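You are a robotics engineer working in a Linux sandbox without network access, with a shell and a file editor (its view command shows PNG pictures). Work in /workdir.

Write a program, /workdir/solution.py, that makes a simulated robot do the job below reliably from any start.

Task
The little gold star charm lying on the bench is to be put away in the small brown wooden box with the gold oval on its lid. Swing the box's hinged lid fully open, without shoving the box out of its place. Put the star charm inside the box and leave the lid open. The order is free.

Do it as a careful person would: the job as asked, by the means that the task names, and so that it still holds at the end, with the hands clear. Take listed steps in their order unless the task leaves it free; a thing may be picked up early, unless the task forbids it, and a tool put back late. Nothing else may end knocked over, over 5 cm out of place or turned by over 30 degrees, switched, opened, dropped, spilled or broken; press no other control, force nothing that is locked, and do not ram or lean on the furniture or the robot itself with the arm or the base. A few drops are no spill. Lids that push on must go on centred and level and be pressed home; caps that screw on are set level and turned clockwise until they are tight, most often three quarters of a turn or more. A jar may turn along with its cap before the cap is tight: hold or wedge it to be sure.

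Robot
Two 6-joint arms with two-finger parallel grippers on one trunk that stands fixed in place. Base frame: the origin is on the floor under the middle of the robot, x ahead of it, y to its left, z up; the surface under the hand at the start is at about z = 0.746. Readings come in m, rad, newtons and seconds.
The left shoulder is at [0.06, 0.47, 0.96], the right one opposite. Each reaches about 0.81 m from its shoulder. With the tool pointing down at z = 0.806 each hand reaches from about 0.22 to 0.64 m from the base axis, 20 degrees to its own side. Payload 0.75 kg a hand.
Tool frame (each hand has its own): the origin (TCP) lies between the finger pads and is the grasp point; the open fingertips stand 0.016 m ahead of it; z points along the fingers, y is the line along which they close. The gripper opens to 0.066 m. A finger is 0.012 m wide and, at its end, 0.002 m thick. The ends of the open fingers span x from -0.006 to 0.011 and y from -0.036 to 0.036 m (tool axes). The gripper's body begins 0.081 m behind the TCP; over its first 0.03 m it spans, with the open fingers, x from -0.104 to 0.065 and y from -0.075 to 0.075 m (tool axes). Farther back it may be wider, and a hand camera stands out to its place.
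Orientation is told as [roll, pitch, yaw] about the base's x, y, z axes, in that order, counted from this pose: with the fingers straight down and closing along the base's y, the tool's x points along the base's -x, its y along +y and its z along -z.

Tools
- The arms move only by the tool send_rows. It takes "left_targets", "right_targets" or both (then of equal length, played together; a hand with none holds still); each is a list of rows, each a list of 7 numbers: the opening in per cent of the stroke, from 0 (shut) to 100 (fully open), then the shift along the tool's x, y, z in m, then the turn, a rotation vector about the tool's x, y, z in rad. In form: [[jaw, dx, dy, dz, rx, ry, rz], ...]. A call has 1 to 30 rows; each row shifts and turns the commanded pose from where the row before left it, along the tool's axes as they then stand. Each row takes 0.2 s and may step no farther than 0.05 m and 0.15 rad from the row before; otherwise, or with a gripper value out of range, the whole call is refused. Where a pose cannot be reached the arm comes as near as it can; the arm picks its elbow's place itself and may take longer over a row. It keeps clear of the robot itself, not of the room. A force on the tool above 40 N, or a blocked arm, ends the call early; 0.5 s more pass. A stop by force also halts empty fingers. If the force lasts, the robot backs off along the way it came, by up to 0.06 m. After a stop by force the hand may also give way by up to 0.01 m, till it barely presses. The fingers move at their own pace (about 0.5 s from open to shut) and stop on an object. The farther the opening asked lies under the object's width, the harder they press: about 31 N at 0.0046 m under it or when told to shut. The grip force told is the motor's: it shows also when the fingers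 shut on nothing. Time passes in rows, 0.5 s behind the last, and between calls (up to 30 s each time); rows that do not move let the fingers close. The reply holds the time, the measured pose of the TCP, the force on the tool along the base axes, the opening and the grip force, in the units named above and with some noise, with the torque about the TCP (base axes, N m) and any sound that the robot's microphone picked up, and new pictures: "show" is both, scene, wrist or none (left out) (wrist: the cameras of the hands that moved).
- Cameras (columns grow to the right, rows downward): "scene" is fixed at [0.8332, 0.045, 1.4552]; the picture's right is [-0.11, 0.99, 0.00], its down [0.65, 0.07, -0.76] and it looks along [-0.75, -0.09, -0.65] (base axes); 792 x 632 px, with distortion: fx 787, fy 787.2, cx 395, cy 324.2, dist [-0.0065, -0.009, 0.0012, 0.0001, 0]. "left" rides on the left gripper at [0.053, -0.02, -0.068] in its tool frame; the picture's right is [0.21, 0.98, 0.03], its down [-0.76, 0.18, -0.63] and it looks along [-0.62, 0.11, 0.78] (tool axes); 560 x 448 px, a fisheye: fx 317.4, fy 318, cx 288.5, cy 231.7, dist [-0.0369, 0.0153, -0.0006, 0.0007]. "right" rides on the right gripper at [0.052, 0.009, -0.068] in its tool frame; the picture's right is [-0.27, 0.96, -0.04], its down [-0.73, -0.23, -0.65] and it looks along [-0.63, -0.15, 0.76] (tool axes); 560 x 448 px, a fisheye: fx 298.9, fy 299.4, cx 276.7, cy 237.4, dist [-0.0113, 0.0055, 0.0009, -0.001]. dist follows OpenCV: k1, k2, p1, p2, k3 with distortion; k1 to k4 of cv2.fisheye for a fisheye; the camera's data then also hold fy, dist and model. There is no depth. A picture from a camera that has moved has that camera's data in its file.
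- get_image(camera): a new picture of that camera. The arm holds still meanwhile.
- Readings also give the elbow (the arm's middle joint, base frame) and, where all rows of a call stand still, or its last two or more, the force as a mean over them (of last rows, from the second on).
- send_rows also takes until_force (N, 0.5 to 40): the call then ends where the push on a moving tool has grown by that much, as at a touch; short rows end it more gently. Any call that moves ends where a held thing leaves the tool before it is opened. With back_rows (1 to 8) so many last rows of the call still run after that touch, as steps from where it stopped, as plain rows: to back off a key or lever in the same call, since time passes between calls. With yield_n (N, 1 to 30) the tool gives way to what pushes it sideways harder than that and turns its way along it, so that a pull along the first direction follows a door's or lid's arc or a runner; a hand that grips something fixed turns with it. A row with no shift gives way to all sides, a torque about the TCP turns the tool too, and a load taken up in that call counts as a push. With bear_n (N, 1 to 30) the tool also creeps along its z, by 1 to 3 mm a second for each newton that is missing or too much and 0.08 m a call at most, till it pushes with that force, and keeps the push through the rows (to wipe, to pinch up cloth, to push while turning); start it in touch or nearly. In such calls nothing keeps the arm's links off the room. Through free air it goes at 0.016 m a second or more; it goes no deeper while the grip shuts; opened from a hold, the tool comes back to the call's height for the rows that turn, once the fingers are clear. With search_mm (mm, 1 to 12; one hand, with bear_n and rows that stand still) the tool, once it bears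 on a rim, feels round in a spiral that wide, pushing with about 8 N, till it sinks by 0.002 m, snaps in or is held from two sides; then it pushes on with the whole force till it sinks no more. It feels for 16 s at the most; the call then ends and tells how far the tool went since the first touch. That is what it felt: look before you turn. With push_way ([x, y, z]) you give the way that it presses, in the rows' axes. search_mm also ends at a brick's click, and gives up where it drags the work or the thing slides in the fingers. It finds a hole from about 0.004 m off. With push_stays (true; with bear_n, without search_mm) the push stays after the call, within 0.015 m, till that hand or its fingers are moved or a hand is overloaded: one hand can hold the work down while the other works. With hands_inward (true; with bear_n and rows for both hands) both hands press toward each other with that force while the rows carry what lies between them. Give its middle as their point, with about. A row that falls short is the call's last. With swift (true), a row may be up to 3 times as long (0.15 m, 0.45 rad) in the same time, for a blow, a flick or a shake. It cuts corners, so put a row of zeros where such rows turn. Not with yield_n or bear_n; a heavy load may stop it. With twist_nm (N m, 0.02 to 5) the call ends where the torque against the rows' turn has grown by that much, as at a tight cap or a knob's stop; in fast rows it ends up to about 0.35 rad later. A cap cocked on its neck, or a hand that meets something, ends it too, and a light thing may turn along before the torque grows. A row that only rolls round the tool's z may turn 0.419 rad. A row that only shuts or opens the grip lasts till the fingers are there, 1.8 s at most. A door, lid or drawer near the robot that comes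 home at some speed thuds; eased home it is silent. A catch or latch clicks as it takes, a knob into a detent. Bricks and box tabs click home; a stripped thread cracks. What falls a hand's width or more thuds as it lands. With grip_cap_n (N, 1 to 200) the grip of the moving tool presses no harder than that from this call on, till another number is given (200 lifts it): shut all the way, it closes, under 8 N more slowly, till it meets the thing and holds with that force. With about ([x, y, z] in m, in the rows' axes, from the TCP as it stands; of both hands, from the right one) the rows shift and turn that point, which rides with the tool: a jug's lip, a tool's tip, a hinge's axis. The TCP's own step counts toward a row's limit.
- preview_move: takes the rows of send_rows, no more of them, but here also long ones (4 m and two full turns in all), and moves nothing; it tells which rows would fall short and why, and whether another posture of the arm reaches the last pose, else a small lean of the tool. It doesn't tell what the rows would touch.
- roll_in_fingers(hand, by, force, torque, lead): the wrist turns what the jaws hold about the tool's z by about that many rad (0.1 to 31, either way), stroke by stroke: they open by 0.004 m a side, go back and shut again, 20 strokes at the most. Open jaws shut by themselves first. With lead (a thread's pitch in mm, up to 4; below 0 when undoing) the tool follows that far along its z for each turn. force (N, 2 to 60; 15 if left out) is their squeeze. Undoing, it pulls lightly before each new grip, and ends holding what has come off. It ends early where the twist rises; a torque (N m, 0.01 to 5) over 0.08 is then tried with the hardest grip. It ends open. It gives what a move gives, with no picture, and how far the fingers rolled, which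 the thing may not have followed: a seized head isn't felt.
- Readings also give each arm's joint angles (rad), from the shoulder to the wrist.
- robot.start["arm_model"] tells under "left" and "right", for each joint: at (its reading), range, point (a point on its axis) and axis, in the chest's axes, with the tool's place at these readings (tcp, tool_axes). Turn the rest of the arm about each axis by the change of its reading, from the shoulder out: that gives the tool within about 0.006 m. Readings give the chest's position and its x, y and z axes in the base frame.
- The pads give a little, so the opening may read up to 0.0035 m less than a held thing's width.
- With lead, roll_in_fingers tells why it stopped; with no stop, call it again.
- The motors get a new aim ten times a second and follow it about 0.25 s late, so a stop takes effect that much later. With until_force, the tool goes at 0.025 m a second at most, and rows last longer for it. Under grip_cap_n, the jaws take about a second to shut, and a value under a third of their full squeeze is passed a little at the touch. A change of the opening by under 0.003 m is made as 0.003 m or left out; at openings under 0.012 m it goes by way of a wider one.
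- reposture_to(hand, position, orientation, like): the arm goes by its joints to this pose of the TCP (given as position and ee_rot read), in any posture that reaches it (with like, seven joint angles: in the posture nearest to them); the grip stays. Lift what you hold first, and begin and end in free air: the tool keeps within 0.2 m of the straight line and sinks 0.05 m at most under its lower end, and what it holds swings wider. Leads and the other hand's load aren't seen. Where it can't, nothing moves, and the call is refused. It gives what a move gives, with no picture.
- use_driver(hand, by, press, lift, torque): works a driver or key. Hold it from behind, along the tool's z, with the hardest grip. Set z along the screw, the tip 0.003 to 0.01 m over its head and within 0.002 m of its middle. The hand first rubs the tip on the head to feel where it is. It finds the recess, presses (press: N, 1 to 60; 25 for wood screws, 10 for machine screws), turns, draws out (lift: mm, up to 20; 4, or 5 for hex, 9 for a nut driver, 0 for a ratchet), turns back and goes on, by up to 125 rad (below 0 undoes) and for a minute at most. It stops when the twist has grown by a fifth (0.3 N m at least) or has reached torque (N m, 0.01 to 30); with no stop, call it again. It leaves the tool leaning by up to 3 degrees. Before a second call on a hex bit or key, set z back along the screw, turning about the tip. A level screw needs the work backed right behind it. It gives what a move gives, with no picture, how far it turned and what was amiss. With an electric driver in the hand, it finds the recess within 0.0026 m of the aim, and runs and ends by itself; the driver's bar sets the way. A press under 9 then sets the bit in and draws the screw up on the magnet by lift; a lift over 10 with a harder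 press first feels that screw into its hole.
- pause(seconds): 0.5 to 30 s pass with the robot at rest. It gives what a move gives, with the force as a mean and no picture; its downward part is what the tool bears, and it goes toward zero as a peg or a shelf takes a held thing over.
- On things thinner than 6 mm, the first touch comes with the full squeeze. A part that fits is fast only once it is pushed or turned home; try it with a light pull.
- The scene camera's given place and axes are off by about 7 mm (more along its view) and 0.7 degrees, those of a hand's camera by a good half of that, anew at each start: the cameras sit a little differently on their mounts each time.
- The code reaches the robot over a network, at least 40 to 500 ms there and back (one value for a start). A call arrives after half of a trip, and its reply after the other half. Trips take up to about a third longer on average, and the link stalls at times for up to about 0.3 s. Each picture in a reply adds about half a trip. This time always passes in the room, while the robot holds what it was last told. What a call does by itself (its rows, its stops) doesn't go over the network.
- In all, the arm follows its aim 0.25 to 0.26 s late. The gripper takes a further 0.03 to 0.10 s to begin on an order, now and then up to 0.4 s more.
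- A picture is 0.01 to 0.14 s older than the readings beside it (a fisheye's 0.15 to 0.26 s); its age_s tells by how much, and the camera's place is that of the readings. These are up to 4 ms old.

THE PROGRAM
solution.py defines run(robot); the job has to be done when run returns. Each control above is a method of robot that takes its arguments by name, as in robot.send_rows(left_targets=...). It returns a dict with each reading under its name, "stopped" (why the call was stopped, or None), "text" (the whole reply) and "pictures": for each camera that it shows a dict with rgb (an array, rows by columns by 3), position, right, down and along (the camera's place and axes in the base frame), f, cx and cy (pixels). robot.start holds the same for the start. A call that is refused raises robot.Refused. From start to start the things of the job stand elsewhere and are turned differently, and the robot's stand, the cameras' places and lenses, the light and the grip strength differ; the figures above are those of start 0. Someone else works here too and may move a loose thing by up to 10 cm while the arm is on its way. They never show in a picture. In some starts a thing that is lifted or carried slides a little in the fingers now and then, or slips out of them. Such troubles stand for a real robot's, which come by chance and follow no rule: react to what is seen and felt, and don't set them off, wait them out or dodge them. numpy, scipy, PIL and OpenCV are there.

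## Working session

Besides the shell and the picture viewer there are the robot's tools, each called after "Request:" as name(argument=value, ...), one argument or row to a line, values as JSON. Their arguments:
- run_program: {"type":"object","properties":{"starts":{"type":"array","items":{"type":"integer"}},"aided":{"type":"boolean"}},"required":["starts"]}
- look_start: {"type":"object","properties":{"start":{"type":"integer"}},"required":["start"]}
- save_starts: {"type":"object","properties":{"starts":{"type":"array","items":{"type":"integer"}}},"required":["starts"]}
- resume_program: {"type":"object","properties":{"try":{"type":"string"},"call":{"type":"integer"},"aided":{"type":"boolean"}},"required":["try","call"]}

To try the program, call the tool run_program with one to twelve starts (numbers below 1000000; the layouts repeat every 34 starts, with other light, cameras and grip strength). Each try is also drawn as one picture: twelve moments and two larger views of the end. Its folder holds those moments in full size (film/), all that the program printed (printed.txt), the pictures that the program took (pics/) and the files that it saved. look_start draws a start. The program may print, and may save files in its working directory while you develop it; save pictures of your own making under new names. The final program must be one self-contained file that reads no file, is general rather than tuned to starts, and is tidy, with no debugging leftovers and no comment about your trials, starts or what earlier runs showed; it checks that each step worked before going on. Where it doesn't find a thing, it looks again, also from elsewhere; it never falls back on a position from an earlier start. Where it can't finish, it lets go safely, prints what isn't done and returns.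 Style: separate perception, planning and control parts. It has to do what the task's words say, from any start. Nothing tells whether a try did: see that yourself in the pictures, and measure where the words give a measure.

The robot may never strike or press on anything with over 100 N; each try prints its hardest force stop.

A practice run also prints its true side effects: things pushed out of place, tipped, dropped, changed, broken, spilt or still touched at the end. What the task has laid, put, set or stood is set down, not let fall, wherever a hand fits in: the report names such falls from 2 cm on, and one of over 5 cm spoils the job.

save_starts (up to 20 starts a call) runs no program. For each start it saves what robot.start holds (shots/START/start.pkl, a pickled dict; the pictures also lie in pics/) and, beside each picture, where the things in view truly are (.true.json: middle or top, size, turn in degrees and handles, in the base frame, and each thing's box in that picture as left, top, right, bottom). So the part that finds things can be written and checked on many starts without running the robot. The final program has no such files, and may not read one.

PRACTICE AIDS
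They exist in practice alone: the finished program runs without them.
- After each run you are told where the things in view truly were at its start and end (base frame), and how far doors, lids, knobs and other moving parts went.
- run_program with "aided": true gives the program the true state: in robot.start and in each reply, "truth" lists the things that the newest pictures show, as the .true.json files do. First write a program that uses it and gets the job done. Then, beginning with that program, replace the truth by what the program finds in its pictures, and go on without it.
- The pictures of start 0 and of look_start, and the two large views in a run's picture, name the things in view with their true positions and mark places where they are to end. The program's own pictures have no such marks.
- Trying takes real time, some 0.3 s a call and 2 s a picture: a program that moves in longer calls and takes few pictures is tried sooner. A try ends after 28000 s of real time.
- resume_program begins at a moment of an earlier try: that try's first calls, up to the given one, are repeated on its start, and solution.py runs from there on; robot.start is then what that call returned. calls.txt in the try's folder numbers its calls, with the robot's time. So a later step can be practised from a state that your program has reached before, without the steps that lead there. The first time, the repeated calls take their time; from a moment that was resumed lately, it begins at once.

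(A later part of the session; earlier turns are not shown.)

```bash
cd /workdir; cat src/12_box.py
```

```text
# ---- the box. Its frame stands on the bench under its middle, with x toward the tab.
#      The lid's frame lies in the hinge.

BODY = np.array([-0.0425, -0.06, 0.0]), np.array([0.0425, 0.06, 0.062])
HINGE = np.array([-0.0425, 0.0, 0.064])
LID = np.array([0.0, -0.0602, -0.002]), np.array([0.0853, 0.0602, 0.0083])
TAB = np.array([0.085, -0.007, 0.0]), np.array([0.095, 0.007, 0.004])
WALL, FLOOR = 0.005, 0.03
FIGURE = np.array([-0.013, -0.015, FLOOR]), np.array([0.013, 0.015, 0.057])  # stands in the box's middle
OVAL = np.array([0.0225, 0.036])
DOT = np.array([0.0062, 0.0066])
ROUNDING = {"body": 0.0006, "lid": 0.0033, "tab": 0.001}
FULLY_OPEN = np.radians(100)


@dataclass(frozen=True)
class Box:
    pose: Pose
    angle: float  # of the lid
    score: float = 0.0  # share of the model's edges that the picture bore out

    @property
    def front(self):
        return self.pose.axes[:, 0]

    @property
    def side(self):
        return self.pose.axes[:, 1]

    @property
    def lid(self):
        return self.pose @ Pose(HINGE, turn([0, -self.angle, 0]))

    @property
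    def tab(self):
        return self.lid.to_world((TAB[0] + TAB[1]) / 2)

    @property
    def yaw(self):
        return np.arctan2(self.front[1], self.front[0])

    def blocks(self):
        lid = self.lid
        return {"body": Block(self.pose, *BODY), "lid": Block(lid, *LID), "tab": Block(lid, *TAB)}

    def nudged(self, step):
        return Box(self.pose.nudged(step), self.angle + step[6])


def outline_edges(block, eye, rounding, spacing, kind):
    """Points on the outline of a cuboid with rounded edges."""
    low, high = block.low + rounding, block.high - rounding
    local_eye = block.pose.to_local(eye)
    facing = np.array([local_eye < low, local_eye > high])
    parts = []
    for k, a, b in itertools.product(range(3), (0, 1), (0, 1)):
        i, j = (k + 1) % 3, (k + 2) % 3
        if facing[a, i] == facing[b, j]:
            continue
        count = max(1, int((high[k] - low[k]) / spacing))
        points = np.empty((count, 3))
        points[:, i], points[:, j] = (low, high)[a][i], (low, high)[b][j]
        points[:, k] = low[k] + (high[k] - low[k]) * (np.arange(count) + 0.5) / count
        outward = unit(np.cross(np.eye(3)[k], points[0] - local_eye))
        outward *= np.sign(outward @ (points[0] - (low + high) / 2))
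        parts.append(Edges.of(block.pose.to_world(points + rounding * outward), block.pose.axes[:, k],
                              block.pose.axes @ outward, kind))
    return Edges.join(parts)


def inlay_edges(lid, radii, count, kind):
    """Points on a gold ellipse in the middle of the lid's top."""
    t = np.arange(count) * 2 * np.pi / count
    outward = np.column_stack([radii[0] * np.cos(t), radii[1] * np.sin(t), 0 * t])
    along = np.column_stack([-radii[0] * np.sin(t), radii[1] * np.cos(t), 0 * t])
    middle = [(LID[0][0] + LID[1][0]) / 2, 0, LID[1][2]]
    return Edges.of(lid.to_world(outward + middle), unit(along) @ lid.axes.T, unit(outward) @ lid.axes.T, kind)


def box_edges(picture, box):
    """The edges of the box that this picture should show."""
    eye, blocks, lid = picture.pose.origin, box.blocks(), box.lid
    parts = []
    for name, block in blocks.items():
        edges = outline_edges(block, eye, ROUNDING[name], 0.002 if name == "tab" else 0.004, name)
        beside = edges.points + 0.002 * edges.outward
        keep = np.ones(len(beside), bool)
        for other in blocks.keys() - {name}:
            keep &= blocks[other].entry(eye, beside) > (1.02 if name == "tab" else 1e3)
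        parts.append(edges[keep])
    if unit(lid.to_local(eye) - LID[1] * [0.5, 0, 1])[2] > 0.25:
        parts += [inlay_edges(lid, OVAL, 48, "oval"), inlay_edges(lid, DOT, 12, "dot")]
    edges = Edges.join(parts)
    return edges[picture.shows(picture.project(edges.points))]


def box_edge_strength(picture, box):
    """How to tell the box's edges: wood against the rest, gold lines on wood, the tab's rim."""
    green = np.ascontiguousarray(picture.rgb[..., 1:].mean(2))
    line = max(2.0, 0.0015 * picture.pixels_per_metre(box.lid.origin))

    def strength_of(across, kinds):
        contrast = np.linalg.norm(across(picture.rgb, 1) - across(picture.rgb, -1), axis=-1)
        sharp = np.sqrt(contrast / 0.05)
        wood = np.clip((across(picture.red, -2.5) - across(picture.red, 2.5)) / 0.08, 0, 1)
        oval = (across(green, 0) - np.maximum(across(green, -line), across(green, line))) / 0.03
        dot = (across(green, -1) - across(green, 1)) / 0.04
        kinds = kinds[:, None]
        return np.select([kinds == "oval", kinds == "dot", kinds == "tab"], [oval, dot, sharp], wood * sharp)

    return strength_of


def fit_box(picture, guess, spread):
    """Pull a guess of the box onto the picture's edges."""
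    state = np.zeros(7)
    strength_of = box_edge_strength(picture, guess)
    close_up = picture.pixels_per_metre(guess.tab) > 2800
    for reach in (26, 18) * int(close_up) + (12, 8, 5, 3, 2.5):
        box = guess.nudged(state)
        edges = box_edges(picture, box)
        if len(edges.points) < 25:
            return replace(guess, score=0.0)
        found, normals, _, strength = seek_edges(picture, edges, strength_of, reach)
        on_body = (edges.kinds == "body")[:, None]
        local = np.where(on_body, box.pose.to_local(edges.points), box.lid.to_local(edges.points))

        def misses_of(step):
            moved = guess.nudged(step)
            points = np.where(on_body, moved.pose.to_world(local), moved.lid.to_world(local))
            return ((picture.project(points) - found) * normals).sum(1)

        weights = np.clip(strength, 0, 1)
        state = robust_fit(misses_of, weights, state, spread, 0.45 * reach)
    expected = len(weights) + 10 - 0.7 * sample(picture.glare, picture.project(edges.points)).sum()
    score = (weights * np.exp(-0.5 * (misses_of(state) / 1.2) ** 2)).sum() / expected
    box = guess.nudged(state)
    return replace(box, score=float(score + min(0.0, box.angle + 0.03)))


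def wood_map(picture, shrink):
    """A small map: +1 on wood, -1 on other things, about 0 where the robot or glare may hide the box."""
    wood = np.clip((picture.red - 0.11) / 0.05, -1, 1)
    wood[picture.glare > 0.5] = -0.1
    wood[((picture.light < 0.33) & (wood < 0.5)) | (picture.hidden > 0.5)] = 0
    return cv2.resize(wood, None, fx=1 / shrink, fy=1 / shrink, interpolation=cv2.INTER_AREA)


def slide_onto_wood(picture, wood, shrink, box, slack):
    """Move a guess across the view, by up to slack (m), to where its silhouette covers most wood."""
    middle = box.pose.to_world([0, 0, 0.05])
    room = int(min(slack * picture.pixels_per_metre(middle), 150) / shrink) + 1
    shape = np.zeros((wood.shape[0] + 2 * room, wood.shape[1] + 2 * room), np.uint8)
    for name in ("body", "lid"):
        corners = box.blocks()[name].corners()
        pixels = picture.project((corners[:, None] + corners[None]).reshape(-1, 3) / 2)
        cv2.fillConvexPoly(shape, cv2.convexHull((16 * (pixels / shrink + room - 0.4)).astype(np.int32)), 1, shift=4)
    x, y, w, h = cv2.boundingRect(shape)
    if w == 0:
        return -np.inf, box
    window = np.pad(wood, 2 * room)[y:y + h + 2 * room, x:x + w + 2 * room]
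    cover = cv2.matchTemplate(window, shape[y:y + h, x:x + w].astype(np.float32), cv2.TM_CCORR)
    _, best, _, place = cv2.minMaxLoc(cover)
    pixel = picture.project(middle) + (np.array(place) - room) * shrink
    moved = picture.pose.origin + picture.ray(pixel) * np.linalg.norm(middle - picture.pose.origin)
    if abs(moved[2] - middle[2]) > 0.01 and picture.ray(pixel)[2] < -0.6:
        moved = picture.on_level(pixel, middle[2])
    return best, replace(box, pose=box.pose.shifted(moved - middle))


def best_box(picture, guesses, slack, spread, tries):
    """The best fit from the first guess and from those whose silhouettes suit the picture most."""
    shrink = 4 if picture.fisheye else 2
    wood = wood_map(picture, shrink)
    slid = sorted((slide_onto_wood(picture, wood, shrink, g, slack) for g in guesses), key=lambda s: -s[0])
    fits = [fit_box(picture, box, spread) for box in guesses[:1] + [box for _, box in slid[:tries]]]
    return max(fits, key=lambda box: box.score, default=None)


def brass_evidence(picture, box):
    """How clearly the tab and the crank's knob stand out where this guess has them; below zero if they are missing."""
    blocks = box.blocks()
    evidence = 0.0
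    for frame, middle in ((box.lid, [0.0915, 0, 0.003]), (box.pose, [0.066, 0.019, 0.03])):
        points = frame.to_world(np.array(middle) + np.outer([-0.016, 0.016, -0.003, 0, 0.003], [0, 1, 0]))
        pixels = picture.project(points)
        covered = min(blocks[name].entry(picture.pose.origin, points[3]) for name in ("body", "lid")) < 1
        if picture.shows(pixels).all() and not covered:
            gold = sample(picture.yellow - picture.red, pixels)
            evidence += np.clip(gold[2:].max() - gold[:2].min() - 0.13, -0.1, 0.2)
    return evidence


def right_way_round(picture, box, spread, trust=0.0):
    """A shut box has the same outline from both sides: choose the side that has the tab."""
    if box.angle > 0.35:
        return box
    turned = fit_box(picture, Box(box.pose @ upright(np.zeros(3), np.pi), 0.0), spread)
    return turned if turned.score + brass_evidence(picture, turned) > box.score + brass_evidence(picture, box) + trust else box


def slit_shows(picture, box):
    """Whether a dark slit runs between the lid and the box's front, so that the catch has let go."""
    seam = np.stack(np.meshgrid(BODY[1][0], np.linspace(-0.052, 0.052, 27), np.linspace(0.054, 0.074, 41)), -1)[:, 0]
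    pixels = picture.project(box.pose.to_world(seam))
    shown = picture.shows(pixels).all(1)
    if shown.sum() < 6:
        return None
    light = cv2.blur(sample(picture.rgb, pixels[shown])[..., 0], (5, 1)) + 0.02
    banks = np.minimum(np.maximum.accumulate(light, 1), np.maximum.accumulate(light[:, ::-1], 1)[:, ::-1])
    return np.median((light / banks).min(1))


def box_spread(tilt, lid=0.25):
    """How far off a guess may be, given the doubt (rad) about the camera's tilt and the lid's angle."""
    return np.array([0.03, 0.03, 0.015, tilt, tilt, 0.2, lid])


def upright(origin, yaw):
    return Pose(np.asarray(origin, float), turn(yaw * UP))


def on_bench(point):
    return bool((point[:2] > BENCH_LOW).all() and (point[:2] < BENCH_HIGH).all())


def find_box(picture, spread, yaws, angles):
    """Search the whole picture for the box, near one of these yaws and with its lid near one of these angles."""
    mask = cv2.morphologyEx((picture.red > 0.12).astype(np.uint8), cv2.MORPH_OPEN, np.ones((5, 5), np.uint8))
    _, _, stats, middles = cv2.connectedComponentsWithStats(mask)
    guesses = []
    for area, pixel in zip(stats[1:, cv2.CC_STAT_AREA], middles[1:]):
        middle = picture.on_level(pixel, BENCH_Z + 0.04)
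        if on_bench(middle) and area > 0.003 * picture.pixels_per_metre(middle) ** 2:
            guesses += [Box(upright(middle - 0.04 * UP, yaw), angle) for yaw in yaws for angle in angles]
    return best_box(picture, guesses, 0.04, spread, 16)


def discover_box(picture):
    """Find the box with nothing known of it."""
    spread = box_spread(0.07 if picture.fisheye else 0.01)
    for angles in ((0.03, 0.25), (0.6, 1.1, FULLY_OPEN)):
        box = find_box(picture, spread, np.radians(np.arange(0, 360, 12)), angles)
        if box and box.score > 0.4:
            return right_way_round(picture, box, spread)
    return None


def refind_box(picture, box, spread):
    """Look for the box where it last was, else in the whole picture."""
    guesses = [box.nudged(np.array([0, 0, rise, 0, 0, yaw, 0])) for yaw in (0, -0.08, 0.08) for rise in (0, -0.012, 0.012)]
    seen = best_box(picture, guesses, 0.05, spread, 4)
    enough = 0.52 - 0.4 * picture.glare.mean()
    if seen.score < enough:
        seen = find_box(picture, spread, box.yaw + np.linspace(-1.2, 1.2, 13), [box.angle])
    return seen if seen and seen.score >= enough else None
```

```bash
cd /workdir; cat src/13_star.py src/14_track.py src/20_kin.py
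```

```text
# ---- the star

STAR_RADII = np.array([0.0142, 0.007])  # to its points and to its notches
STAR_HEIGHT = 0.006
POINT_TO_POINT = 2 * np.pi / 5
SURELY_STAR, LIKELY_STAR = 1.01, 0.85


@dataclass(frozen=True)
class Star:
    middle: np.ndarray
    yaw: float  # of one of its points
    score: float = 0.0  # the silhouette's match, plus how much worse it matches when turned

    @property
    def pose(self):
        return upright(self.middle, self.yaw)

    def turned_like(self, other):
        """The same star, told by the point nearest to the other's."""
        return replace(self, yaw=self.yaw + POINT_TO_POINT * np.round((other.yaw - self.yaw) / POINT_TO_POINT))


def star_outline(yaw=0.0):
    return np.array([STAR_RADII[k % 2] * heading(yaw + k * POINT_TO_POINT / 2) for k in range(10)])


def plane_grid(low, high, z, cell):
    return np.stack(np.meshgrid(*(np.arange(a, b + cell / 2, cell) for a, b in zip(low, high)), z), -1)[:, :, 0]


def gold_map(picture, grid, cell):
    """How golden the picture is on a grid. A white patch of the star's size counts: its face may mirror a lamp."""
    pixels = picture.project(grid)
    gold = np.clip(sample(picture.yellow - 0.3 * np.abs(picture.red), pixels) / 0.3, -0.2, 1)
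    _, patches, stats, _ = cv2.connectedComponentsWithStats((sample(picture.gleam, pixels) > 0.5).astype(np.uint8))
    area = stats[patches, cv2.CC_STAT_AREA] * cell ** 2
    gold[(patches > 0) & (area > 1e-4) & (area < 4e-4)] = 1
    return gold * picture.shows(pixels)


def star_silhouette(view, yaw, size, cell, half):
    """The star as it shows on the level through its middle, when seen along the view."""
    shape = np.zeros((3 * (2 * half + 1),) * 2, np.uint8)
    for height in np.linspace(-0.4, 0.4, 7) * STAR_HEIGHT:
        outline = (size * star_outline(yaw) + height * view / view[2])[:, :2] / cell
        cv2.fillPoly(shape, [np.round(16 * (3 * (outline + half) + 1)).astype(np.int32)], 255, shift=4)
    return cv2.resize(shape.astype(np.float32) / 255, None, fx=1 / 3, fy=1 / 3, interpolation=cv2.INTER_AREA)


def fit_star(picture, near):
    """Match the star's silhouette around this point."""
    cell, half, slack = 0.0007, 24, 10
    grid = plane_grid(near[:2] - cell * (half + slack), near[:2] + cell * (half + slack), near[2], cell)
    gold = gold_map(picture, grid, cell) + 1e-3 * np.eye(len(grid), dtype=np.float32)  # never quite even
    view, blur = near - picture.pose.origin, 1.0 / (cell * picture.pixels_per_metre(near))
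    window = cv2.getStructuringElement(cv2.MORPH_ELLIPSE, (2 * half + 1,) * 2)

    def match(yaw, size):
        shape = cv2.GaussianBlur(star_silhouette(view, yaw, size, cell, half), (0, 0), blur)
        _, score, _, (column, row) = cv2.minMaxLoc(cv2.matchTemplate(gold, shape, cv2.TM_CCOEFF_NORMED, mask=window))
        return Star(grid[row + half, column + half], yaw, score)

    rough = sorted((match(yaw, 1.0) for yaw in np.arange(8) * POINT_TO_POINT / 8), key=lambda star: star.score)
    fits = [match(rough[-1].yaw + step, size) for step in np.linspace(-0.08, 0.08, 5) for size in (0.9, 1.0, 1.1)]
    best = max(fits, key=lambda star: star.score)
    return replace(best, score=best.score + rough[-1].score - rough[0].score)


def find_star(picture, z, enough, low=BENCH_LOW, high=BENCH_HIGH):
    """The star whose middle is at about this height, in this part of the bench; None if none scores enough."""
    cell = 0.002
    grid = plane_grid(low, high, z, cell)
    gold = gold_map(picture, grid, cell)
    spots = cv2.GaussianBlur(gold, (0, 0), 0.005 / cell) - cv2.GaussianBlur(gold, (0, 0), 0.014 / cell)
    peaks = (spots > 0.08) & (spots == cv2.dilate(spots, np.ones((9, 9), np.uint8)))
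    stars = [fit_star(picture, near) for near in grid[peaks][np.argsort(-spots[peaks])[:12]]]
    return max((star for star in stars if star.score > enough), key=lambda star: star.score, default=None)


def refind_star(picture, star):
    """Look for the star where it last was, else all around there."""
    for reach, enough in ((0.015, SURELY_STAR), (0.15, SURELY_STAR), (0.015, LIKELY_STAR)):
        seen = find_star(picture, star.middle[2], enough, star.middle[:2] - reach, star.middle[:2] + reach)
        if seen:
            return seen.turned_like(star)
    return None


def star_in_box(picture, box):
    """The star on the box's floor, in the box's frame; None if it does not show there."""
    inner = BODY[1][:2] - WALL - STAR_RADII[1]
    star = find_star(picture.seen_from(box.pose.inverse() @ picture.pose), FLOOR + STAR_HEIGHT / 2, LIKELY_STAR, -inner, inner)
    return star if star and (star.score > SURELY_STAR or np.linalg.norm(star.middle[:2]) > 0.02) else None


# ---- keeping track

ZERO_SPREAD = [0.025, 0.015, 0.015, 0.07, 0.04, 0.04]  # how far each joint may stand from its reading


class BoxTracker:
    """A Kalman filter over the box's place and the joints' true zeros, fed by the hand cameras."""

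    def __init__(self, models):
        self.models, self.box, self.calibrated = models, None, set()
        self.covariance = np.diag(np.r_[ZERO_SPREAD, ZERO_SPREAD, 0, 0, 0.01, 0] ** 2)

    def restart(self, seen):
        """Begin from a sighting from afar."""
        place = level(seen.pose.origin) + (self.box or seen).pose.origin * UP
        self.box = replace(seen, pose=upright(place, seen.yaw))
        self.covariance += np.diag(np.r_[np.zeros(12), 0.012, 0.012, 0, 0.015] ** 2)

    def update(self, hand, joints, seen):
        model, first = self.models[hand], 6 * HANDS.index(hand)
        middle = Pose(seen.pose.to_local(seen.lid.to_world(LID[1] * [0.5, 0, 1])), np.eye(3))
        in_hand = model.pose_at(joints).inverse() @ seen.pose @ middle
        place, drift = self.box.pose, [0.002, 0.002, 0.0005, 0.015]
        allowed = 1.0 if hand in self.calibrated else 4.0
        if (np.linalg.norm(level(seen.pose.origin - place.origin)) > 0.012 * allowed
                or seen.front @ self.box.front < np.cos(0.08 * allowed)):
            place, drift = upright(level(seen.pose.origin) + place.origin * UP, seen.yaw), [0.1, 0.1, 0.0005, 0.5]
        self.covariance += np.diag(np.r_[np.full(12, 0.0015), drift] ** 2)
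        whitening = np.linalg.inv(np.linalg.cholesky(self.covariance))

        def place_after(step):
            return place.nudged(np.r_[step[12:15], 0, 0, step[15]])

        def misses(step):
            by_hand, by_box = model.pose_at(joints + step[first:first + 6]) @ in_hand, place_after(step) @ middle
            return np.r_[whitening @ step, (by_hand.origin - by_box.origin) / 0.0004,
                         rotvec_of(by_hand.axes @ by_box.axes.T) / 0.01]

        fit = least_squares(misses, np.zeros(16), method="lm")
        self.covariance = np.linalg.inv(fit.jac.T @ fit.jac)
        model.zeros = model.zeros + fit.x[first:first + 6]
        self.box = replace(seen, pose=place_after(fit.x))
        self.calibrated.add(hand)


# ================================================================== planning
# A hand's pose is that of its fingertips: the tool's axes, set midway between the fingers' ends.

TIP_IN_TOOL = Pose(FINGERTIP, np.eye(3))
STROKE = 0.066
FORCE_LIMIT = 40  # the reading at which the robot ends a move
HAND_PARTS = [([-0.038, -0.077, -0.125], [0.038, 0.077, -0.079]),  # the fingers' rail
              ([-0.107, -0.023, -0.145], [-0.030, 0.023, -0.084]),  # the housing on its back
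              ([-0.035, -0.035, -0.230], [0.035, 0.035, -0.125])]   # the wrist
LINK_RADIUS = 0.04


def tool_axes(camera_side, pointing):
    """Tool axes whose z points this way and whose x, the camera's side, is nearest to that way."""
    z = unit(pointing)
    y = unit(np.cross(z, camera_side))
    return np.column_stack([np.cross(y, z), y, z])


def backed_off(pose, distance):
    return pose.shifted(-distance * pose.axes[:, 2])


def between(a, b, step=0.02, angle_step=0.1):
    """Poses along the straight way from a to b, without a."""
    way = a.step_to(b)
    count = int(max(np.linalg.norm(way[:3]) / step, np.linalg.norm(way[3:]) / angle_step)) + 1
    return [a.nudged(way * k / count) for k in range(1, count + 1)]


def skin(low, high, spacing=0.02):
    """Points on the faces of a cuboid."""
    grid = np.array(list(itertools.product(*(np.linspace(a, b, int((b - a) / spacing) + 2)
                                             for a, b in zip(low, high)))))
    return grid[(np.isclose(grid, low) | np.isclose(grid, high)).any(1)]


class ArmModel:
    """An arm's kinematics and shape, and how far each joint truly stands from where it is read.

    Joints: the waist's heading, the upper arm's lean, the elbow's bend, the wrist's roll, pitch and roll.
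    """

    def __init__(self, start, hand, camera):
        told = start["arm_model"][hand]
        shoulder, elbow, wrist = np.array(told["point"])[[1, 3, 5]]
        self.hand = hand
        self.shoulder = np.array(start["chest position"]) + shoulder
        self.upper, self.fore = np.linalg.norm(elbow - shoulder), np.linalg.norm(wrist - elbow)
        self.wrist_to_tip = FINGERTIP + UP * np.linalg.norm(told["tcp"] - wrist)
        self.most_pitch, self.most_roll = np.array(told["range"])[5:, 1]
        self.zeros = np.zeros(6)
        self.eye = camera - FINGERTIP
        self.parts = HAND_PARTS + [([0.03, camera[1] - 0.018, -0.11], camera + [0.015, 0.018, 0.013])]
        self.bulk = np.vstack([skin(*part) for part in self.parts]) - FINGERTIP
        self.finger = np.vstack([finger_section(0, 1, back) for back in np.arange(0, 0.096, 0.005)]) - FINGERTIP

    def elbow(self, joints):
        return self.shoulder + self.upper * (np.sin(joints[1]) * heading(joints[0]) + np.cos(joints[1]) * UP)

    def forward(self, joints):
        forearm = Rotation.from_euler("ZY", [joints[0], joints[1] + joints[2]]).as_matrix()
        axes = forearm @ Rotation.from_euler("ZYZ", joints[3:]).as_matrix()
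        return Pose(self.elbow(joints) + self.fore * forearm[:, 2] + axes @ self.wrist_to_tip, axes)

    def inverse(self, pose):
        """Beyond reach, the elbow's bend comes out as zero."""
        x, y, z = pose.to_world(-self.wrist_to_tip) - self.shoulder
        a, b = self.upper, self.fore
        bend = np.arccos(np.clip((x * x + y * y + z * z - a * a - b * b) / (2 * a * b), -1, 1))
        lean = np.arctan2(np.hypot(x, y), z) - np.arctan2(b * np.sin(bend), a + b * np.cos(bend))
        waist = np.arctan2(y, x)
        wrist = Rotation.from_euler("ZY", [waist, lean + bend]).as_matrix().T @ pose.axes
        return np.array([waist, lean, bend, np.arctan2(wrist[1, 2], wrist[0, 2]),
                         np.arccos(np.clip(wrist[2, 2], -1, 1)), np.arctan2(wrist[2, 1], -wrist[2, 0])])

    def pose_at(self, joints):
        """The true pose at these readings of the joints."""
        return self.forward(joints + self.zeros)

    def joints_for(self, pose):
        return self.inverse(pose) - self.zeros

    def slopes(self, joints):
        """How the hand shifts (rows 0 to 2) and turns (rows 3 to 5) with each joint."""
        here = self.pose_at(joints)
        return np.column_stack([here.step_to(self.pose_at(joints + step)) for step in 1e-4 * np.eye(6)]) / 1e-4

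    def leeway(self, joints):
        """How far (rad) the arm is from being stretched, from a straight wrist and from its stops."""
        _, _, bend, twist, pitch, roll = joints
        return np.array([bend - 0.15, 2.6 - bend, 1.9 - abs(twist), pitch - 0.15,
                         self.most_pitch - pitch, self.most_roll - abs(roll)])

    def strain(self, pose):
        """A cost that grows as the leeway shrinks; inf where too little is left for corrections."""
        leeway = self.leeway(self.joints_for(pose))
        return np.inf if leeway.min() < 0.17 else float(((0.25 / leeway) ** 2).sum() + 20 * max(0, 0.7 - leeway[0]) ** 2)

    def hand_points(self, width):
        finger = self.finger + [0, width / 2, 0]
        return np.vstack([finger, finger * [1, -1, 1], self.bulk])

    def clearance(self, pose, width, obstacles):
        """The least room around the arm, less what a point is uncertain by so far from the fingertips."""
        local = self.hand_points(width)
        links = np.linspace(pose.to_world(-self.wrist_to_tip), self.elbow(self.inverse(pose)), 12)
        points = np.vstack([pose.to_world(local), links])
        margins = np.r_[0.09 * (np.linalg.norm(local[:, [0, 2]], axis=1) - 0.035),
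                        np.full(len(links), LINK_RADIUS + 0.02)]
        return float(min((obstacle.distance(points) - margins).min() for obstacle in obstacles))

    def blocks(self, pose, width):
        """The arm as an obstacle to the other one."""
        tool = pose @ TIP_IN_TOOL.inverse()
        blocks = [Block(tool, *map(np.array, part)) for part in self.parts]
        for back in (0.0, 0.032, 0.064):
            corners = np.vstack([finger_section(width, side, back + k) for side in (-1, 1) for k in (0, 0.032)])
            blocks.append(Block(tool, corners.min(0), corners.max(0)))
        elbow = self.elbow(self.inverse(pose))
        for end in (self.shoulder, pose.to_world(-self.wrist_to_tip)):
            frame = Pose(elbow, tool_axes(UP + level(elbow - end), end - elbow))
            blocks.append(Block(frame, np.full(3, -LINK_RADIUS), LINK_RADIUS + UP * np.linalg.norm(end - elbow)))
        return blocks
```

```bash
cd /workdir; cat src/21_plan.py src/22_starplan.py
```

```text
# ---- what is in the way

WORLD = Pose(np.zeros(3), np.eye(3))
PLATFORM = Block(WORLD, np.array([-0.3, -0.62, 0.7]), np.array([0.19, 0.62, 0.838]))  # the robot's own
UNSEEN_BENCH = Block(WORLD, np.array([0.15, -2, 0]), np.array([2, 2, BENCH_Z + 0.16]))
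CRANK_SWEEP = np.array([0.04, -0.024, 0.006]), np.array([0.078, 0.024, 0.04])


def surroundings(box):
    bench = Block(WORLD, np.array([0.15, -2, 0]), np.array([2, 2, box.pose.origin[2]]))
    return [bench, PLATFORM]


def obstacles_with(box):
    if box is None:
        return [UNSEEN_BENCH, PLATFORM]
    blocks = box.blocks()
    return surroundings(box) + [blocks["body"], blocks["lid"], Block(box.pose, *CRANK_SWEEP)]


def crowding(clearance, wanted):
    return np.inf if clearance < 0 else 3 * max(0.0, 1 - clearance / wanted) ** 2


def lowness(model, pose, box):
    """A cost for a hand that hangs low over the bench's back, where other things stand."""
    x, _, z = (pose.to_world(model.bulk) - box.pose.origin[2] * UP).T
    return 3 * (np.clip((x - 0.38) / 0.08, 0, 1) * np.clip((0.15 - z) / 0.06, 0, None) ** 2).max()


def cramping(model, pose, width, box):
    return lowness(model, pose, box) + crowding(model.clearance(pose, width, surroundings(box)), 0.02)


def cheapest(options, rough_cost, extra_cost):
    """The option whose two costs add up least, and that sum; the extra one is slow to work out."""
    best, least = None, np.inf
    for cost, option in sorted(((rough_cost(o), o) for o in options), key=lambda pair: pair[0]):
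        if cost >= least:
            break
        cost += extra_cost(option)
        if cost < least:
            best, least = option, cost
    return best, least


def leaning_axes(leans, headings=12, rolls=8):
    """Tool axes that point down with these leans, all around and rolled every way."""
    for lean in leans:
        for way, roll in itertools.product(range(headings if lean else 1), range(rolls)):
            yield (turn(lean * heading(2 * np.pi * way / headings))
                   @ tool_axes(heading(2 * np.pi * roll / rolls), -UP))


def lean_of(pose):
    return float(np.arccos(np.clip(-pose.axes[2, 2], -1, 1)))


# ---- ways through the air

def rest_pose(model):
    side = np.sign(model.shoulder[1])
    return Pose(np.array([0.37, 0.44 * side, BENCH_Z + 0.29]), tool_axes([-1, 0, 0], -UP))


def plan_view(model, target, distance, obstacles):
    """A pose whose fingers point at the target from this far, so that the camera sees it between them."""
    poses = (backed_off(Pose(target, axes), distance) for axes in leaning_axes((0, 0.2, 0.4, 0.6, 0.8)))

    def effort(pose):
        slant = np.arccos(unit(pose.to_world(model.eye) - target)[2])
        return model.strain(pose) + 1.5 * lean_of(pose) ** 2 + 3 * slant ** 2 + 0.3 * pose.axes[0, 0]

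    return cheapest(poses, effort, lambda pose: crowding(model.clearance(pose, STROKE, obstacles) - 0.01, 0.03))[0]


def plan_route(model, start, goal, width, obstacles):
    """Joint angles that lead from one pose to another, arching over what is in the way; None if none do."""
    a, b = model.joints_for(start), model.joints_for(goal)
    share = np.linspace(0, 1, int(np.abs(b - a).max() / 0.08) + 10)[1:, None]
    wanted = min(0.03, *(model.clearance(pose, width, obstacles) - 0.003 for pose in (start, goal)))
    best, most = None, min(wanted, 0.0) - 0.002
    for arch in (0, 0.08, 0.16, 0.28, 0.42):
        way = a + share * (b - a) + arch * np.sqrt(np.abs(np.sin(np.pi * share))) * [0, -1, 0, 0, 0.3, 0]
        clearance = min(model.clearance(model.pose_at(joints), width, obstacles) for joints in way)
        if clearance >= wanted:
            return way
        if clearance > most:
            best, most = way, clearance
    return best


# ---- the lid

PINCH = np.array([0.0915, 0.0, 0.002])  # in the lid's frame
TAB_OPENING = 0.036
APPROACH = 0.04
WALL_TOUCH = np.array([0.037, 0.06, 0.045])  # in the box's frame
MOST_TWIST = 0.17


@dataclass(frozen=True)
class Stroke:
    """A pinch on the tab's two sides, with which the hand turns along with the lid for a stretch."""
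    hand: str
    camera_side: int  # 1: the camera is on the box's front side
    slant: float      # the hand's lean along the hinge ...
    lean: float       # ... and toward the box's front, as it takes the tab
    begin: float      # the lid's angles
    end: float

    def pose(self, box, angle):
        """The hand's pose at this angle of the lid."""
        axes = turn([0, self.begin - angle, 0]) @ turn([self.slant, 0, 0]) @ turn([0, self.lean, 0])
        axes = box.pose.axes @ axes @ tool_axes([self.camera_side, 0, 0], -UP)
        return Pose(replace(box, angle=angle).lid.to_world(PINCH) + axes @ [0.001 * self.camera_side, 0, 0.003], axes)

    def awkwardness(self):
        """Slanted jaws hold worse, and fingers square to the lid may graze its front edge."""
        return 25 * self.slant ** 2 + 12 * max(0.0, 0.5 - self.lean - self.begin) ** 2 + 0.5 * (self.camera_side < 0)


def strokes(hands, begin, ends):
    leans = [lean for lean in np.arange(-0.3, 1.06, 0.125) if 0.15 < lean + begin < 2.2]
    for hand, side, slant, lean, end in itertools.product(hands, (1, -1), (0, -0.15, 0.15, -0.3, 0.3), leans, ends):
        yield Stroke(hand, side, slant, lean, begin, end)


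def plan_stroke(models, box, poses):
    """The next stroke toward the lid's stop: a long one, by a hand that has little to turn from its pose."""
    way = FULLY_OPEN + 0.01 - box.angle

    def stages(stroke):
        on_arc = [stroke.pose(box, angle) for angle in np.linspace(stroke.begin, stroke.end, 4)]
        return on_arc + [backed_off(on_arc[0], APPROACH), backed_off(on_arc[-1], APPROACH)]

    def effort(stroke):
        to_turn = np.linalg.norm(rotvec_of(poses[stroke.hand].axes.T @ stroke.pose(box, box.angle).axes))
        return (max(models[stroke.hand].strain(pose) + lean_of(pose) ** 2 for pose in stages(stroke))
                + stroke.awkwardness() + 0.7 * way / (stroke.end - stroke.begin) + 0.1 * to_turn)

    def tightness(stroke):
        return max(cramping(models[stroke.hand], pose, TAB_OPENING, box) for pose in stages(stroke))

    return cheapest(strokes(models, box.angle, box.angle + way / np.array([1, 2, 3, 5])), effort, tightness)[0]


@dataclass(frozen=True)
class Straddle:
    """A wide grip with one finger on the tab and the other's tip on a side wall of the box.

    Twisting it lifts the lid out of its catch, with no pull on the box. The fingers' ends are too close
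    together for it, so they reach well below the tab, which thus meets a wider gap.
    """
    hand: str
    camera_side: int
    wall: int  # the side of the box, along its y

    def pose(self, box, swing=0.11, out=0.0, aside=0.0, up=0.0):
        """The hand's pose in the grip; or swung otherwise, with the wall's finger out, aside and up from there."""
        rear = 2 if self.camera_side > 0 else 1
        lean = np.arctan(abs(FINGER_FLARE[rear, 0])) + 0.02
        axes = (Rotation.from_euler("ZXY", [self.wall * swing, self.wall * 0.09, lean]).as_matrix()
                @ tool_axes([self.camera_side, 0, 0], -UP))
        corner = finger_section(STROKE, -self.wall * self.camera_side, 0)[rear] - FINGERTIP
        place = (WALL_TOUCH + [out, aside, up]) * [1, self.wall, 1]
        return box.pose @ Pose(place - axes @ corner, axes)

    def before_box(self, box, up):
        return self.pose(box, -0.01, 0.012, -0.002 - 0.2 * min(up, 0.03), up)

    def way_in(self, box):
        """The one finger comes to lean on the tab, then the other swings in around the box's corner."""
        return [self.pose(box, -0.01, 0.011, 0.0035), self.pose(box, 0.05, 0.0045, 0.0035), self.pose(box, aside=0.0025)]

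    def axis(self, box):
        return -self.wall * box.front

    def twisted(self, box, pose, angle):
        return pose.turned_about(pose.to_world([0, -self.wall * self.camera_side * STROKE / 2, 0]), angle * self.axis(box))

    def twist_of(self, pose):
        """How far the tab's finger has been turned up above the other."""
        return np.arcsin(self.wall * self.camera_side * pose.axes[2, 1])

    def swung_out(self, box, pose):
        """Turned about the tab till the other finger is off the wall."""
        return pose.turned_about(box.tab, -0.15 * self.wall * UP)

    def way_out(self, box, pose):
        """From wherever the grip has got to: off the wall, then off the tab."""
        drift = pose.to_world(self.pose(box).to_local(box.tab)) - box.tab
        off_wall = self.way_in(box)[0].shifted(level(drift) + max(drift[2], 0.002) * UP)
        return [off_wall, off_wall.shifted(0.012 * box.front - 0.007 * self.wall * box.side + 0.003 * UP)]


@dataclass(frozen=True)
class Hold:
    """Shut fingertips set on the lid just in front of the hinge, where pressing holds the box but not the lid."""
    hand: str
    axes: np.ndarray
    end: int  # of the hinge, along the box's y

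    def pose(self, box):
        corners = (np.vstack([finger_section(0, side, 0) for side in (-1, 1)]) - FINGERTIP) @ self.axes.T
        lowest = np.average(corners, axis=0, weights=np.exp(-corners[:, 2] / 0.0005))
        return Pose(box.lid.to_world([0.006, 0.05 * self.end, LID[1][2]]) - lowest, self.axes)


def firmest_press(joints):
    """The most force (N) to press down with, such that friction on top of it stays under the robot's limit."""
    friction = 8 + 10 / np.sin(joints[2] / 2 + 1e-6)
    return float(np.sqrt(np.clip((FORCE_LIMIT - 2) ** 2 - friction ** 2, 0, 25 ** 2)))


def plan_unlatch(models, box):
    """A straddle for one hand and a hold for the other, clear of each other; None if there are none."""
    def cost_of(hand, poses, width):
        cost = max(models[hand].strain(pose) for pose in poses)
        return cost if np.isinf(cost) else cost + cramping(models[hand], poses[0], width, box)

    pairs = []
    for (twister, holder), wall in itertools.product((HANDS, HANDS[::-1]), (1, -1)):
        twists, holds = [], []
        for straddle in (Straddle(twister, 1, wall), Straddle(twister, -1, wall)):
            pose = straddle.pose(box)
            poses = [pose, straddle.before_box(box, APPROACH), straddle.twisted(box, pose, MOST_TWIST)]
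            twists.append((cost_of(twister, poses, STROKE), straddle, models[twister].blocks(pose, STROKE)))
        for axes in leaning_axes((0, 0.2, 0.4, 0.6, 0.8, 1.0)) if min(t[0] for t in twists) < np.inf else ():
            hold = Hold(holder, axes, -wall)
            pose = hold.pose(box)
            weakness = 0.4 * (25 - firmest_press(models[holder].inverse(pose)))
            cost = cost_of(holder, [pose, backed_off(pose, APPROACH)], 0) + lean_of(pose) ** 2 + weakness
            holds.append((cost, hold, pose))
        pairs += itertools.product(*([o for o in options if np.isfinite(o[0])] for options in (twists, holds)))

    def closeness(pair):
        (_, _, blocks), (_, hold, pose) = pair
        return crowding(models[hold.hand].clearance(pose, 0, blocks), 0.025)

    pair, _ = cheapest(pairs, lambda pair: pair[0][0] + pair[1][0], closeness)
    return pair and (pair[0][1], pair[1][1])


# ---- the star

STAR_OPENING = 0.044
STAR_WIDTH = 0.0245
STAR_HOVER, BOX_HOVER = 0.09, 0.075
CARRY_HEIGHT = 0.11
RELAY_COST = 6.0


@dataclass(frozen=True)
class Grip:
    """One finger on a point of the star, the other in the notch across from it, both down on the bench."""
    hand: str
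    corner: int  # of the star's outline, toward which the tool's y points
    lean: float  # about the line between the fingers

    def pose(self, star):
        axes = turn((star.yaw + self.corner * POINT_TO_POINT / 2) * UP) @ tool_axes([0, 1, 0], -UP) @ turn([0, self.lean, 0])
        lowest_edge, toward_point = 0.005 * np.tanh(2.5 * axes[2, 0]), 0.002 * (-1) ** self.corner
        return Pose(star.middle - STAR_HEIGHT / 2 * UP + axes @ [lowest_edge, toward_point, 0], axes)

    def star_in_hand(self):
        return self.pose(Star(np.zeros(3), 0.0)).inverse()

    def way_up(self, star):
        clear = backed_off(self.pose(star), STAR_HOVER)
        return [clear, clear.shifted((star.middle[2] + CARRY_HEIGHT - clear.origin[2]) * UP)]

    def effort(self, model, star):
        strain = model.strain(self.pose(star))
        return strain if np.isinf(strain) else max(strain, *map(model.strain, self.way_up(star))) + 2.5 * self.lean ** 2

    def risk(self, model, star, box, pictures):
        """A cost for coming near the box or the platform, or where other things may stand."""
        pose = self.pose(star)
        near_box = min(model.clearance(p, STAR_OPENING, obstacles_with(box)[1:]) for p in [pose, *self.way_up(star)])
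        points = pose.to_world(model.hand_points(STAR_OPENING))
        low = points[points[:, 2] < star.middle[2] + 0.1]
        return crowding(near_box - 0.004, 0.02) + 0.3 * lowness(model, pose, box) + 10 * unproven(pictures, low)


def grips(hand):
    return [Grip(hand, corner, lean) for corner in range(10) for lean in np.linspace(-0.9, 0.9, 13)]


def plan_grip(models, star, box, pictures):
    """The best grip on the star, by a hand that reaches into the box if there is one."""
    onward = {hand: min(RELAY_COST, plan_release(model, box, None)[1]) for hand, model in models.items()}
    return cheapest([grip for hand in models for grip in grips(hand)],
                    lambda grip: grip.effort(models[grip.hand], star) + onward[grip.hand],
                    lambda grip: grip.risk(models[grip.hand], star, box, pictures))[0]


def plan_relay(models, grip, box, pictures):
    """Where to lay the held star so that the other hand can take it."""
    giver, taker = models[grip.hand], models[other_hand(grip.hand)]
    spots = plane_grid([0.24, -0.18], [0.42, 0.18], box.pose.origin[2] + STAR_HEIGHT / 2, 0.03).reshape(-1, 3)
    options = []
    for spot in spots:
        outward = unit(level(spot - taker.shoulder))
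        taking = min(taker.strain(Pose(spot, tool_axes(-outward, lean * outward - UP))) + 2.5 * lean ** 2
                     for lean in (0, 0.3, 0.6))
        taking += crowding(min(o.distance(spot + 0.05 * UP) for o in obstacles_with(box)[1:]) - 0.04, 0.07)
        taking += 15 * unproven(pictures, spot + np.vstack([star_outline(), 3 * star_outline()]))
        options += [(Star(spot, yaw), taking) for yaw in np.arange(8) * np.pi / 4 if np.isfinite(taking)]
    best, _ = cheapest(options, lambda option: option[1] + grip.effort(giver, option[0]),
                       lambda option: grip.risk(giver, option[0], box, pictures))
    return best and best[0]


def inner_obstacles(box):
    """The walls, the figure and the lid, in the box's frame."""
    low, high = BODY
    walls = [Block(WORLD, *corners) for gap in np.diag(high - low - WALL)[:2]
             for corners in ((low, high - gap), (low + gap, high))]
    blocks = Box(WORLD, box.angle).blocks()
    return walls + [Block(WORLD, *FIGURE), blocks["lid"], blocks["tab"]]


def plan_release(model, box, held):
    """The hand's pose, in the box's frame, that brings the star nearest to the floor beside the figure, and its cost.

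    The jaws stand across the box and lean away from the lid. held is the star's pose in the hand, if known.
    """
    obstacles = inner_obstacles(box)
    star = (held or WORLD).to_world(np.vstack([star_outline() + side * STAR_HEIGHT / 2 * UP for side in (-1, 1)]))
    hand = model.hand_points(STAR_WIDTH + 0.003)
    points = np.vstack([hand[hand[:, 2] > -0.135], star])
    margins = 0.015 * np.linalg.norm(points, axis=1)
    spots = np.array(list(itertools.product(np.linspace(-0.018, -0.003, 4), (0.029, 0.033, 0.036),
                                            FLOOR + np.linspace(0.008, 0.017, 4))))
    best_spots = {}

    def pose_of(option, spot):
        end, forward, sideways, roll = option
        return Pose(spot * [1, end, 1], tool_axes(heading(roll), [-forward, sideways, -1]))

    def effort(option):
        pose = box.pose @ pose_of(option, spots.mean(0))
        return max(model.strain(pose), model.strain(backed_off(pose, BOX_HOVER)))

    def tightness(option):
        placed = pose_of(option, np.zeros(3)).to_world(points) + spots[:, None] * [1, option[0], 1]
        near = np.min([obstacle.distance(placed.mean(0)) for obstacle in obstacles], axis=0) < 0.02
        clearances = np.min([(o.distance(placed[:, near]) - margins[near]).min(1) for o in obstacles], axis=0)
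        gaps = placed[..., 2].min(1) - FLOOR
        costs = [crowding(clearance, 0.007) + max(130 * gap, -600 * gap) for clearance, gap in zip(clearances, gaps)]
        best_spots[option] = spots[np.argmin(costs)]
        return min(costs)

    rolls = [side * np.pi / 2 + more for side in (-1, 1) for more in np.linspace(-0.5, 0.5, 5)]
    options = itertools.product((-1, 1), (0.22, 0.32, 0.42, 0.52), np.linspace(-0.6, 0.6, 9), rolls)
    best, cost = cheapest(options, effort, tightness)
    return best and pose_of(best, best_spots[best]), cost
```

```bash
cd /workdir; cat src/30_arm.py
```

```text
# =================================================================== control

# Per joint: how far the aim leads it on average, and how much more or less when it moves up or down.
OFFSET = np.array([0.0, -0.0065, -0.0005, 0.0, 0.0, 0.0])
PLAY = np.array([0.003, 0.0175, 0.0075, 0.004, 0.004, 0.0035])
STIFFNESS = np.array([160, 230, 250, 35, 35, 10])
SWAY = np.array([0.008, 0.012, 0.026, 0.02, 0.02, 0.02])
STRETCHED = 0.8  # the elbow's bend
AIM_NOISE = np.array([0.0005] * 3 + [0.0045] * 3)  # of the pose that the motors are told


class Setback(Exception):
    """A step has not worked."""


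class Friction:
    """A Kalman filter over the joints' offset and play, which change as the arm moves."""

    def __init__(self):
        self.state = np.r_[OFFSET, PLAY]
        self.covariance = self.doubt = np.diag(np.r_[0.4 * PLAY, 0.25 * PLAY] ** 2)

    def lead(self, way):
        return self.state[:6] + way * self.state[6:]

    def learn(self, way, lead, distance, noise):
        self.covariance = self.covariance + min(1.0, distance / 1.5) * (self.doubt - self.covariance)
        moved = way != 0
        slopes = np.hstack([np.eye(6), np.diag(way)])[moved]
        noise = (noise + np.diag(0.06 * PLAY) ** 2)[np.ix_(moved, moved)]
        gain = self.covariance @ slopes.T @ np.linalg.inv(slopes @ self.covariance @ slopes.T + noise)
        self.state = self.state + gain @ (lead - self.lead(way))[moved]
        self.covariance = self.covariance - gain @ slopes @ self.covariance


class Arm:
    """Moves one soft arm accurately, by leading each joint by what its friction takes."""

    def __init__(self, robot, hand, arms):
        self.robot, self.hand, self.arms = robot, hand, arms
        self.width = self.opening = robot.start[hand + "_width"]
        picture = Picture(robot.start["pictures"][hand])
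        picture = picture.seen_from(self._tool(robot.start).inverse() @ picture.pose)
        self.camera, _ = fit_camera_mount(picture, self.width)
        self.model = ArmModel(robot.start, hand, self.camera.origin)
        self.aim = self.joints = self.model.inverse(self._tool(robot.start) @ TIP_IN_TOOL)
        self.friction = Friction()

    @property
    def pose(self):
        return self.model.pose_at(self.joints)

    def blocks(self):
        return self.model.blocks(self.pose, self.width)

    def _tool(self, reply):
        axes = Rotation.from_euler("xyz", reply[self.hand + "_ee_rot"]).as_matrix() @ np.diag([-1.0, 1.0, -1.0])
        return Pose(np.array(reply[self.hand + "_position"]), axes)

    def read(self, reply):
        """Take in a reply; False if the robot has given up this hand's aim."""
        self.joints = self.model.inverse(self._tool(reply) @ TIP_IN_TOOL)
        self.width, self.load = reply[self.hand + "_width"], np.array(reply[self.hand + "_force"])
        self.torque = np.array(reply[self.hand + "_wrist_torque"])
        self.stop = reply["stopped"] or ""
        kept = not self.stop and f"{self.hand} hand out of reach" not in reply["text"]
        if not kept:
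            self.aim = self.joints
        return kept

    def _play(self, aims, **options):
        """Lead the joints through these aims and let them come to rest; False if the robot stops short."""
        tools = [self.model.forward(aim) @ TIP_IN_TOOL.inverse() for aim in [self.aim, *aims, aims[-1]]]
        tools = tools[:1] + [pose for a, b in zip(tools, tools[1:]) for pose in between(a, b, 0.049, 0.149)]
        steps = [a.inverse() @ b for a, b in zip(tools, tools[1:])]
        jaw = min(100.0, 100 * self.opening / STROKE)
        rows = [np.r_[jaw, step.origin, rotvec_of(step.axes)].tolist() for step in steps]
        for first in range(0, len(rows), 30):
            reply = self.robot.send_rows(**{self.hand + "_targets": rows[first:first + 30]}, **options)
            kept = {hand: arm.read(reply) for hand, arm in self.arms.items()}
            if not kept[self.hand]:
                return False
        self.aim = aims[-1]
        return True

    def _send(self, aims, **options):
        """Play the aims. In a far-stretched arm mere friction reads like a collision, so such an arm goes on."""
        for _ in range(4):
            if self._play(aims, **options):
                return
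            if self.joints[2] > STRETCHED or "force" not in self.stop:
                break
            aims = aims[np.linalg.norm(np.array(aims) - self.joints, axis=1).argmin():]
        raise Setback(f"the {self.hand} hand was stopped: {self.stop or 'out of reach'}")

    def _aim_noise(self, joints):
        """The covariance of the joints' aims."""
        root = np.linalg.solve(self.model.slopes(joints), np.diag(AIM_NOISE))
        return root @ root.T

    def follow(self, route, free=True):
        """Go through these joint angles. A free move, touching nothing, also tells the joints' friction."""
        route = np.vstack([self.joints, route])
        steps = np.diff(route, axis=0)
        ways = np.sign(np.vstack([steps[0], steps]))
        self._send(route + self.friction.lead(ways))
        noise = self._aim_noise(self.joints)
        last_stretch = (steps * np.cumprod(ways[:0:-1] == ways[-1], axis=0)[::-1]).sum(0)
        clear = free & (last_stretch ** 2 > 2 * np.diag(noise))
        self.friction.learn(ways[-1] * clear, self.aim - self.joints, np.abs(steps[:, :5]).sum(0).max(), noise)

    def limber(self):
        """Sway a little, to learn the joints' friction in this posture."""
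        sway = np.array([[1, -1, -1, 1, 1, 1], [0, 0, -2, 0, 2, 0], [-1, 1, -1, 1, 1, -1], [0] * 6]) * SWAY
        for joints in self.joints + sway:
            self.follow([joints])

    def glide(self, poses, step=0.01, free=True):
        """Go in straight lines through these poses, by this much in each row."""
        stops = [self.pose, *poses]
        route = [self.model.joints_for(pose) for a, b in zip(stops, stops[1:]) for pose in between(a, b, step, 0.06)]
        least = min(0.0, self.model.leeway(self.joints).min())
        if min(self.model.leeway(joints).min() for joints in route) < least:
            raise Setback(f"the {self.hand} hand cannot reach that far")
        self.follow(route, free)

    def settle(self, pose, tolerance=0.0013):
        for _ in range(4):
            off = self.pose.inverse() @ pose
            if np.abs(off.origin).max() < tolerance and np.linalg.norm(rotvec_of(off.axes)) < 0.03:
                return
            self.glide([pose])

    def travel(self, goal, obstacles):
        route = plan_route(self.model, self.pose, goal, max(self.width, self.opening), obstacles)
        if route is None:
            raise Setback(f"the {self.hand} hand finds no free way")
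        self.follow(route)

    def _wind_up(self, force, torque=(0, 0, 0)):
        """How far the aim has to lie beyond the joints for the fingertips to bear with this force and torque."""
        return np.r_[force, torque] @ self.model.slopes(self.joints) / STIFFNESS

    def _ease_to(self, aim):
        self._send(np.linspace(self.aim, aim, int(np.abs(aim - self.aim).max() / 0.025) + 2)[1:])

    def urge(self, start, goal, force, torque):
        """Go on from about the start to the goal, bearing on the work with this force and torque."""
        joints = self.model.joints_for(goal)
        way = np.clip((joints - self.model.joints_for(start)) / 0.002, -1, 1)
        self._ease_to(joints + self.friction.lead(way) + self._wind_up(force, torque))

    def relax(self):
        self._ease_to(self.joints + self.friction.lead(0))

    def bear_down(self, force):
        """Press on what the fingertips touch, till the motors tell this force."""
        for _ in range(6):
            missing = force - self.load[2]
            if missing < 3:
                break
            self._ease_to(self.aim + self._wind_up(-min(10.0, 0.7 * missing) * UP))

    def touch_down(self, pose):
        """Lower the fingertips, from just above this pose, till something bears them."""
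        self.settle(pose.shifted(0.008 * UP))
        for depth in np.arange(-0.002, 0.025, 0.004):
            before = self.pose.origin[2]
            self.glide([pose.shifted(-depth * UP)], 0.003, free=False)
            if before - self.pose.origin[2] < 0.002 and self.pose.origin[2] > pose.origin[2] - depth + 0.003:
                return self.relax()
        raise Setback(f"the {self.hand} hand does not feel the bench")

    def set_jaws(self, opening, force=200):
        self.opening = opening
        self._send([self.aim], grip_cap_n=force)

    def look(self):
        picture = Picture(self.robot.get_image(camera=self.hand)["pictures"][self.hand])
        picture.hidden = finger_mask(picture.seen_from(self.camera), self.width)
        return picture.seen_from(self.pose @ TIP_IN_TOOL.inverse() @ self.camera)
```

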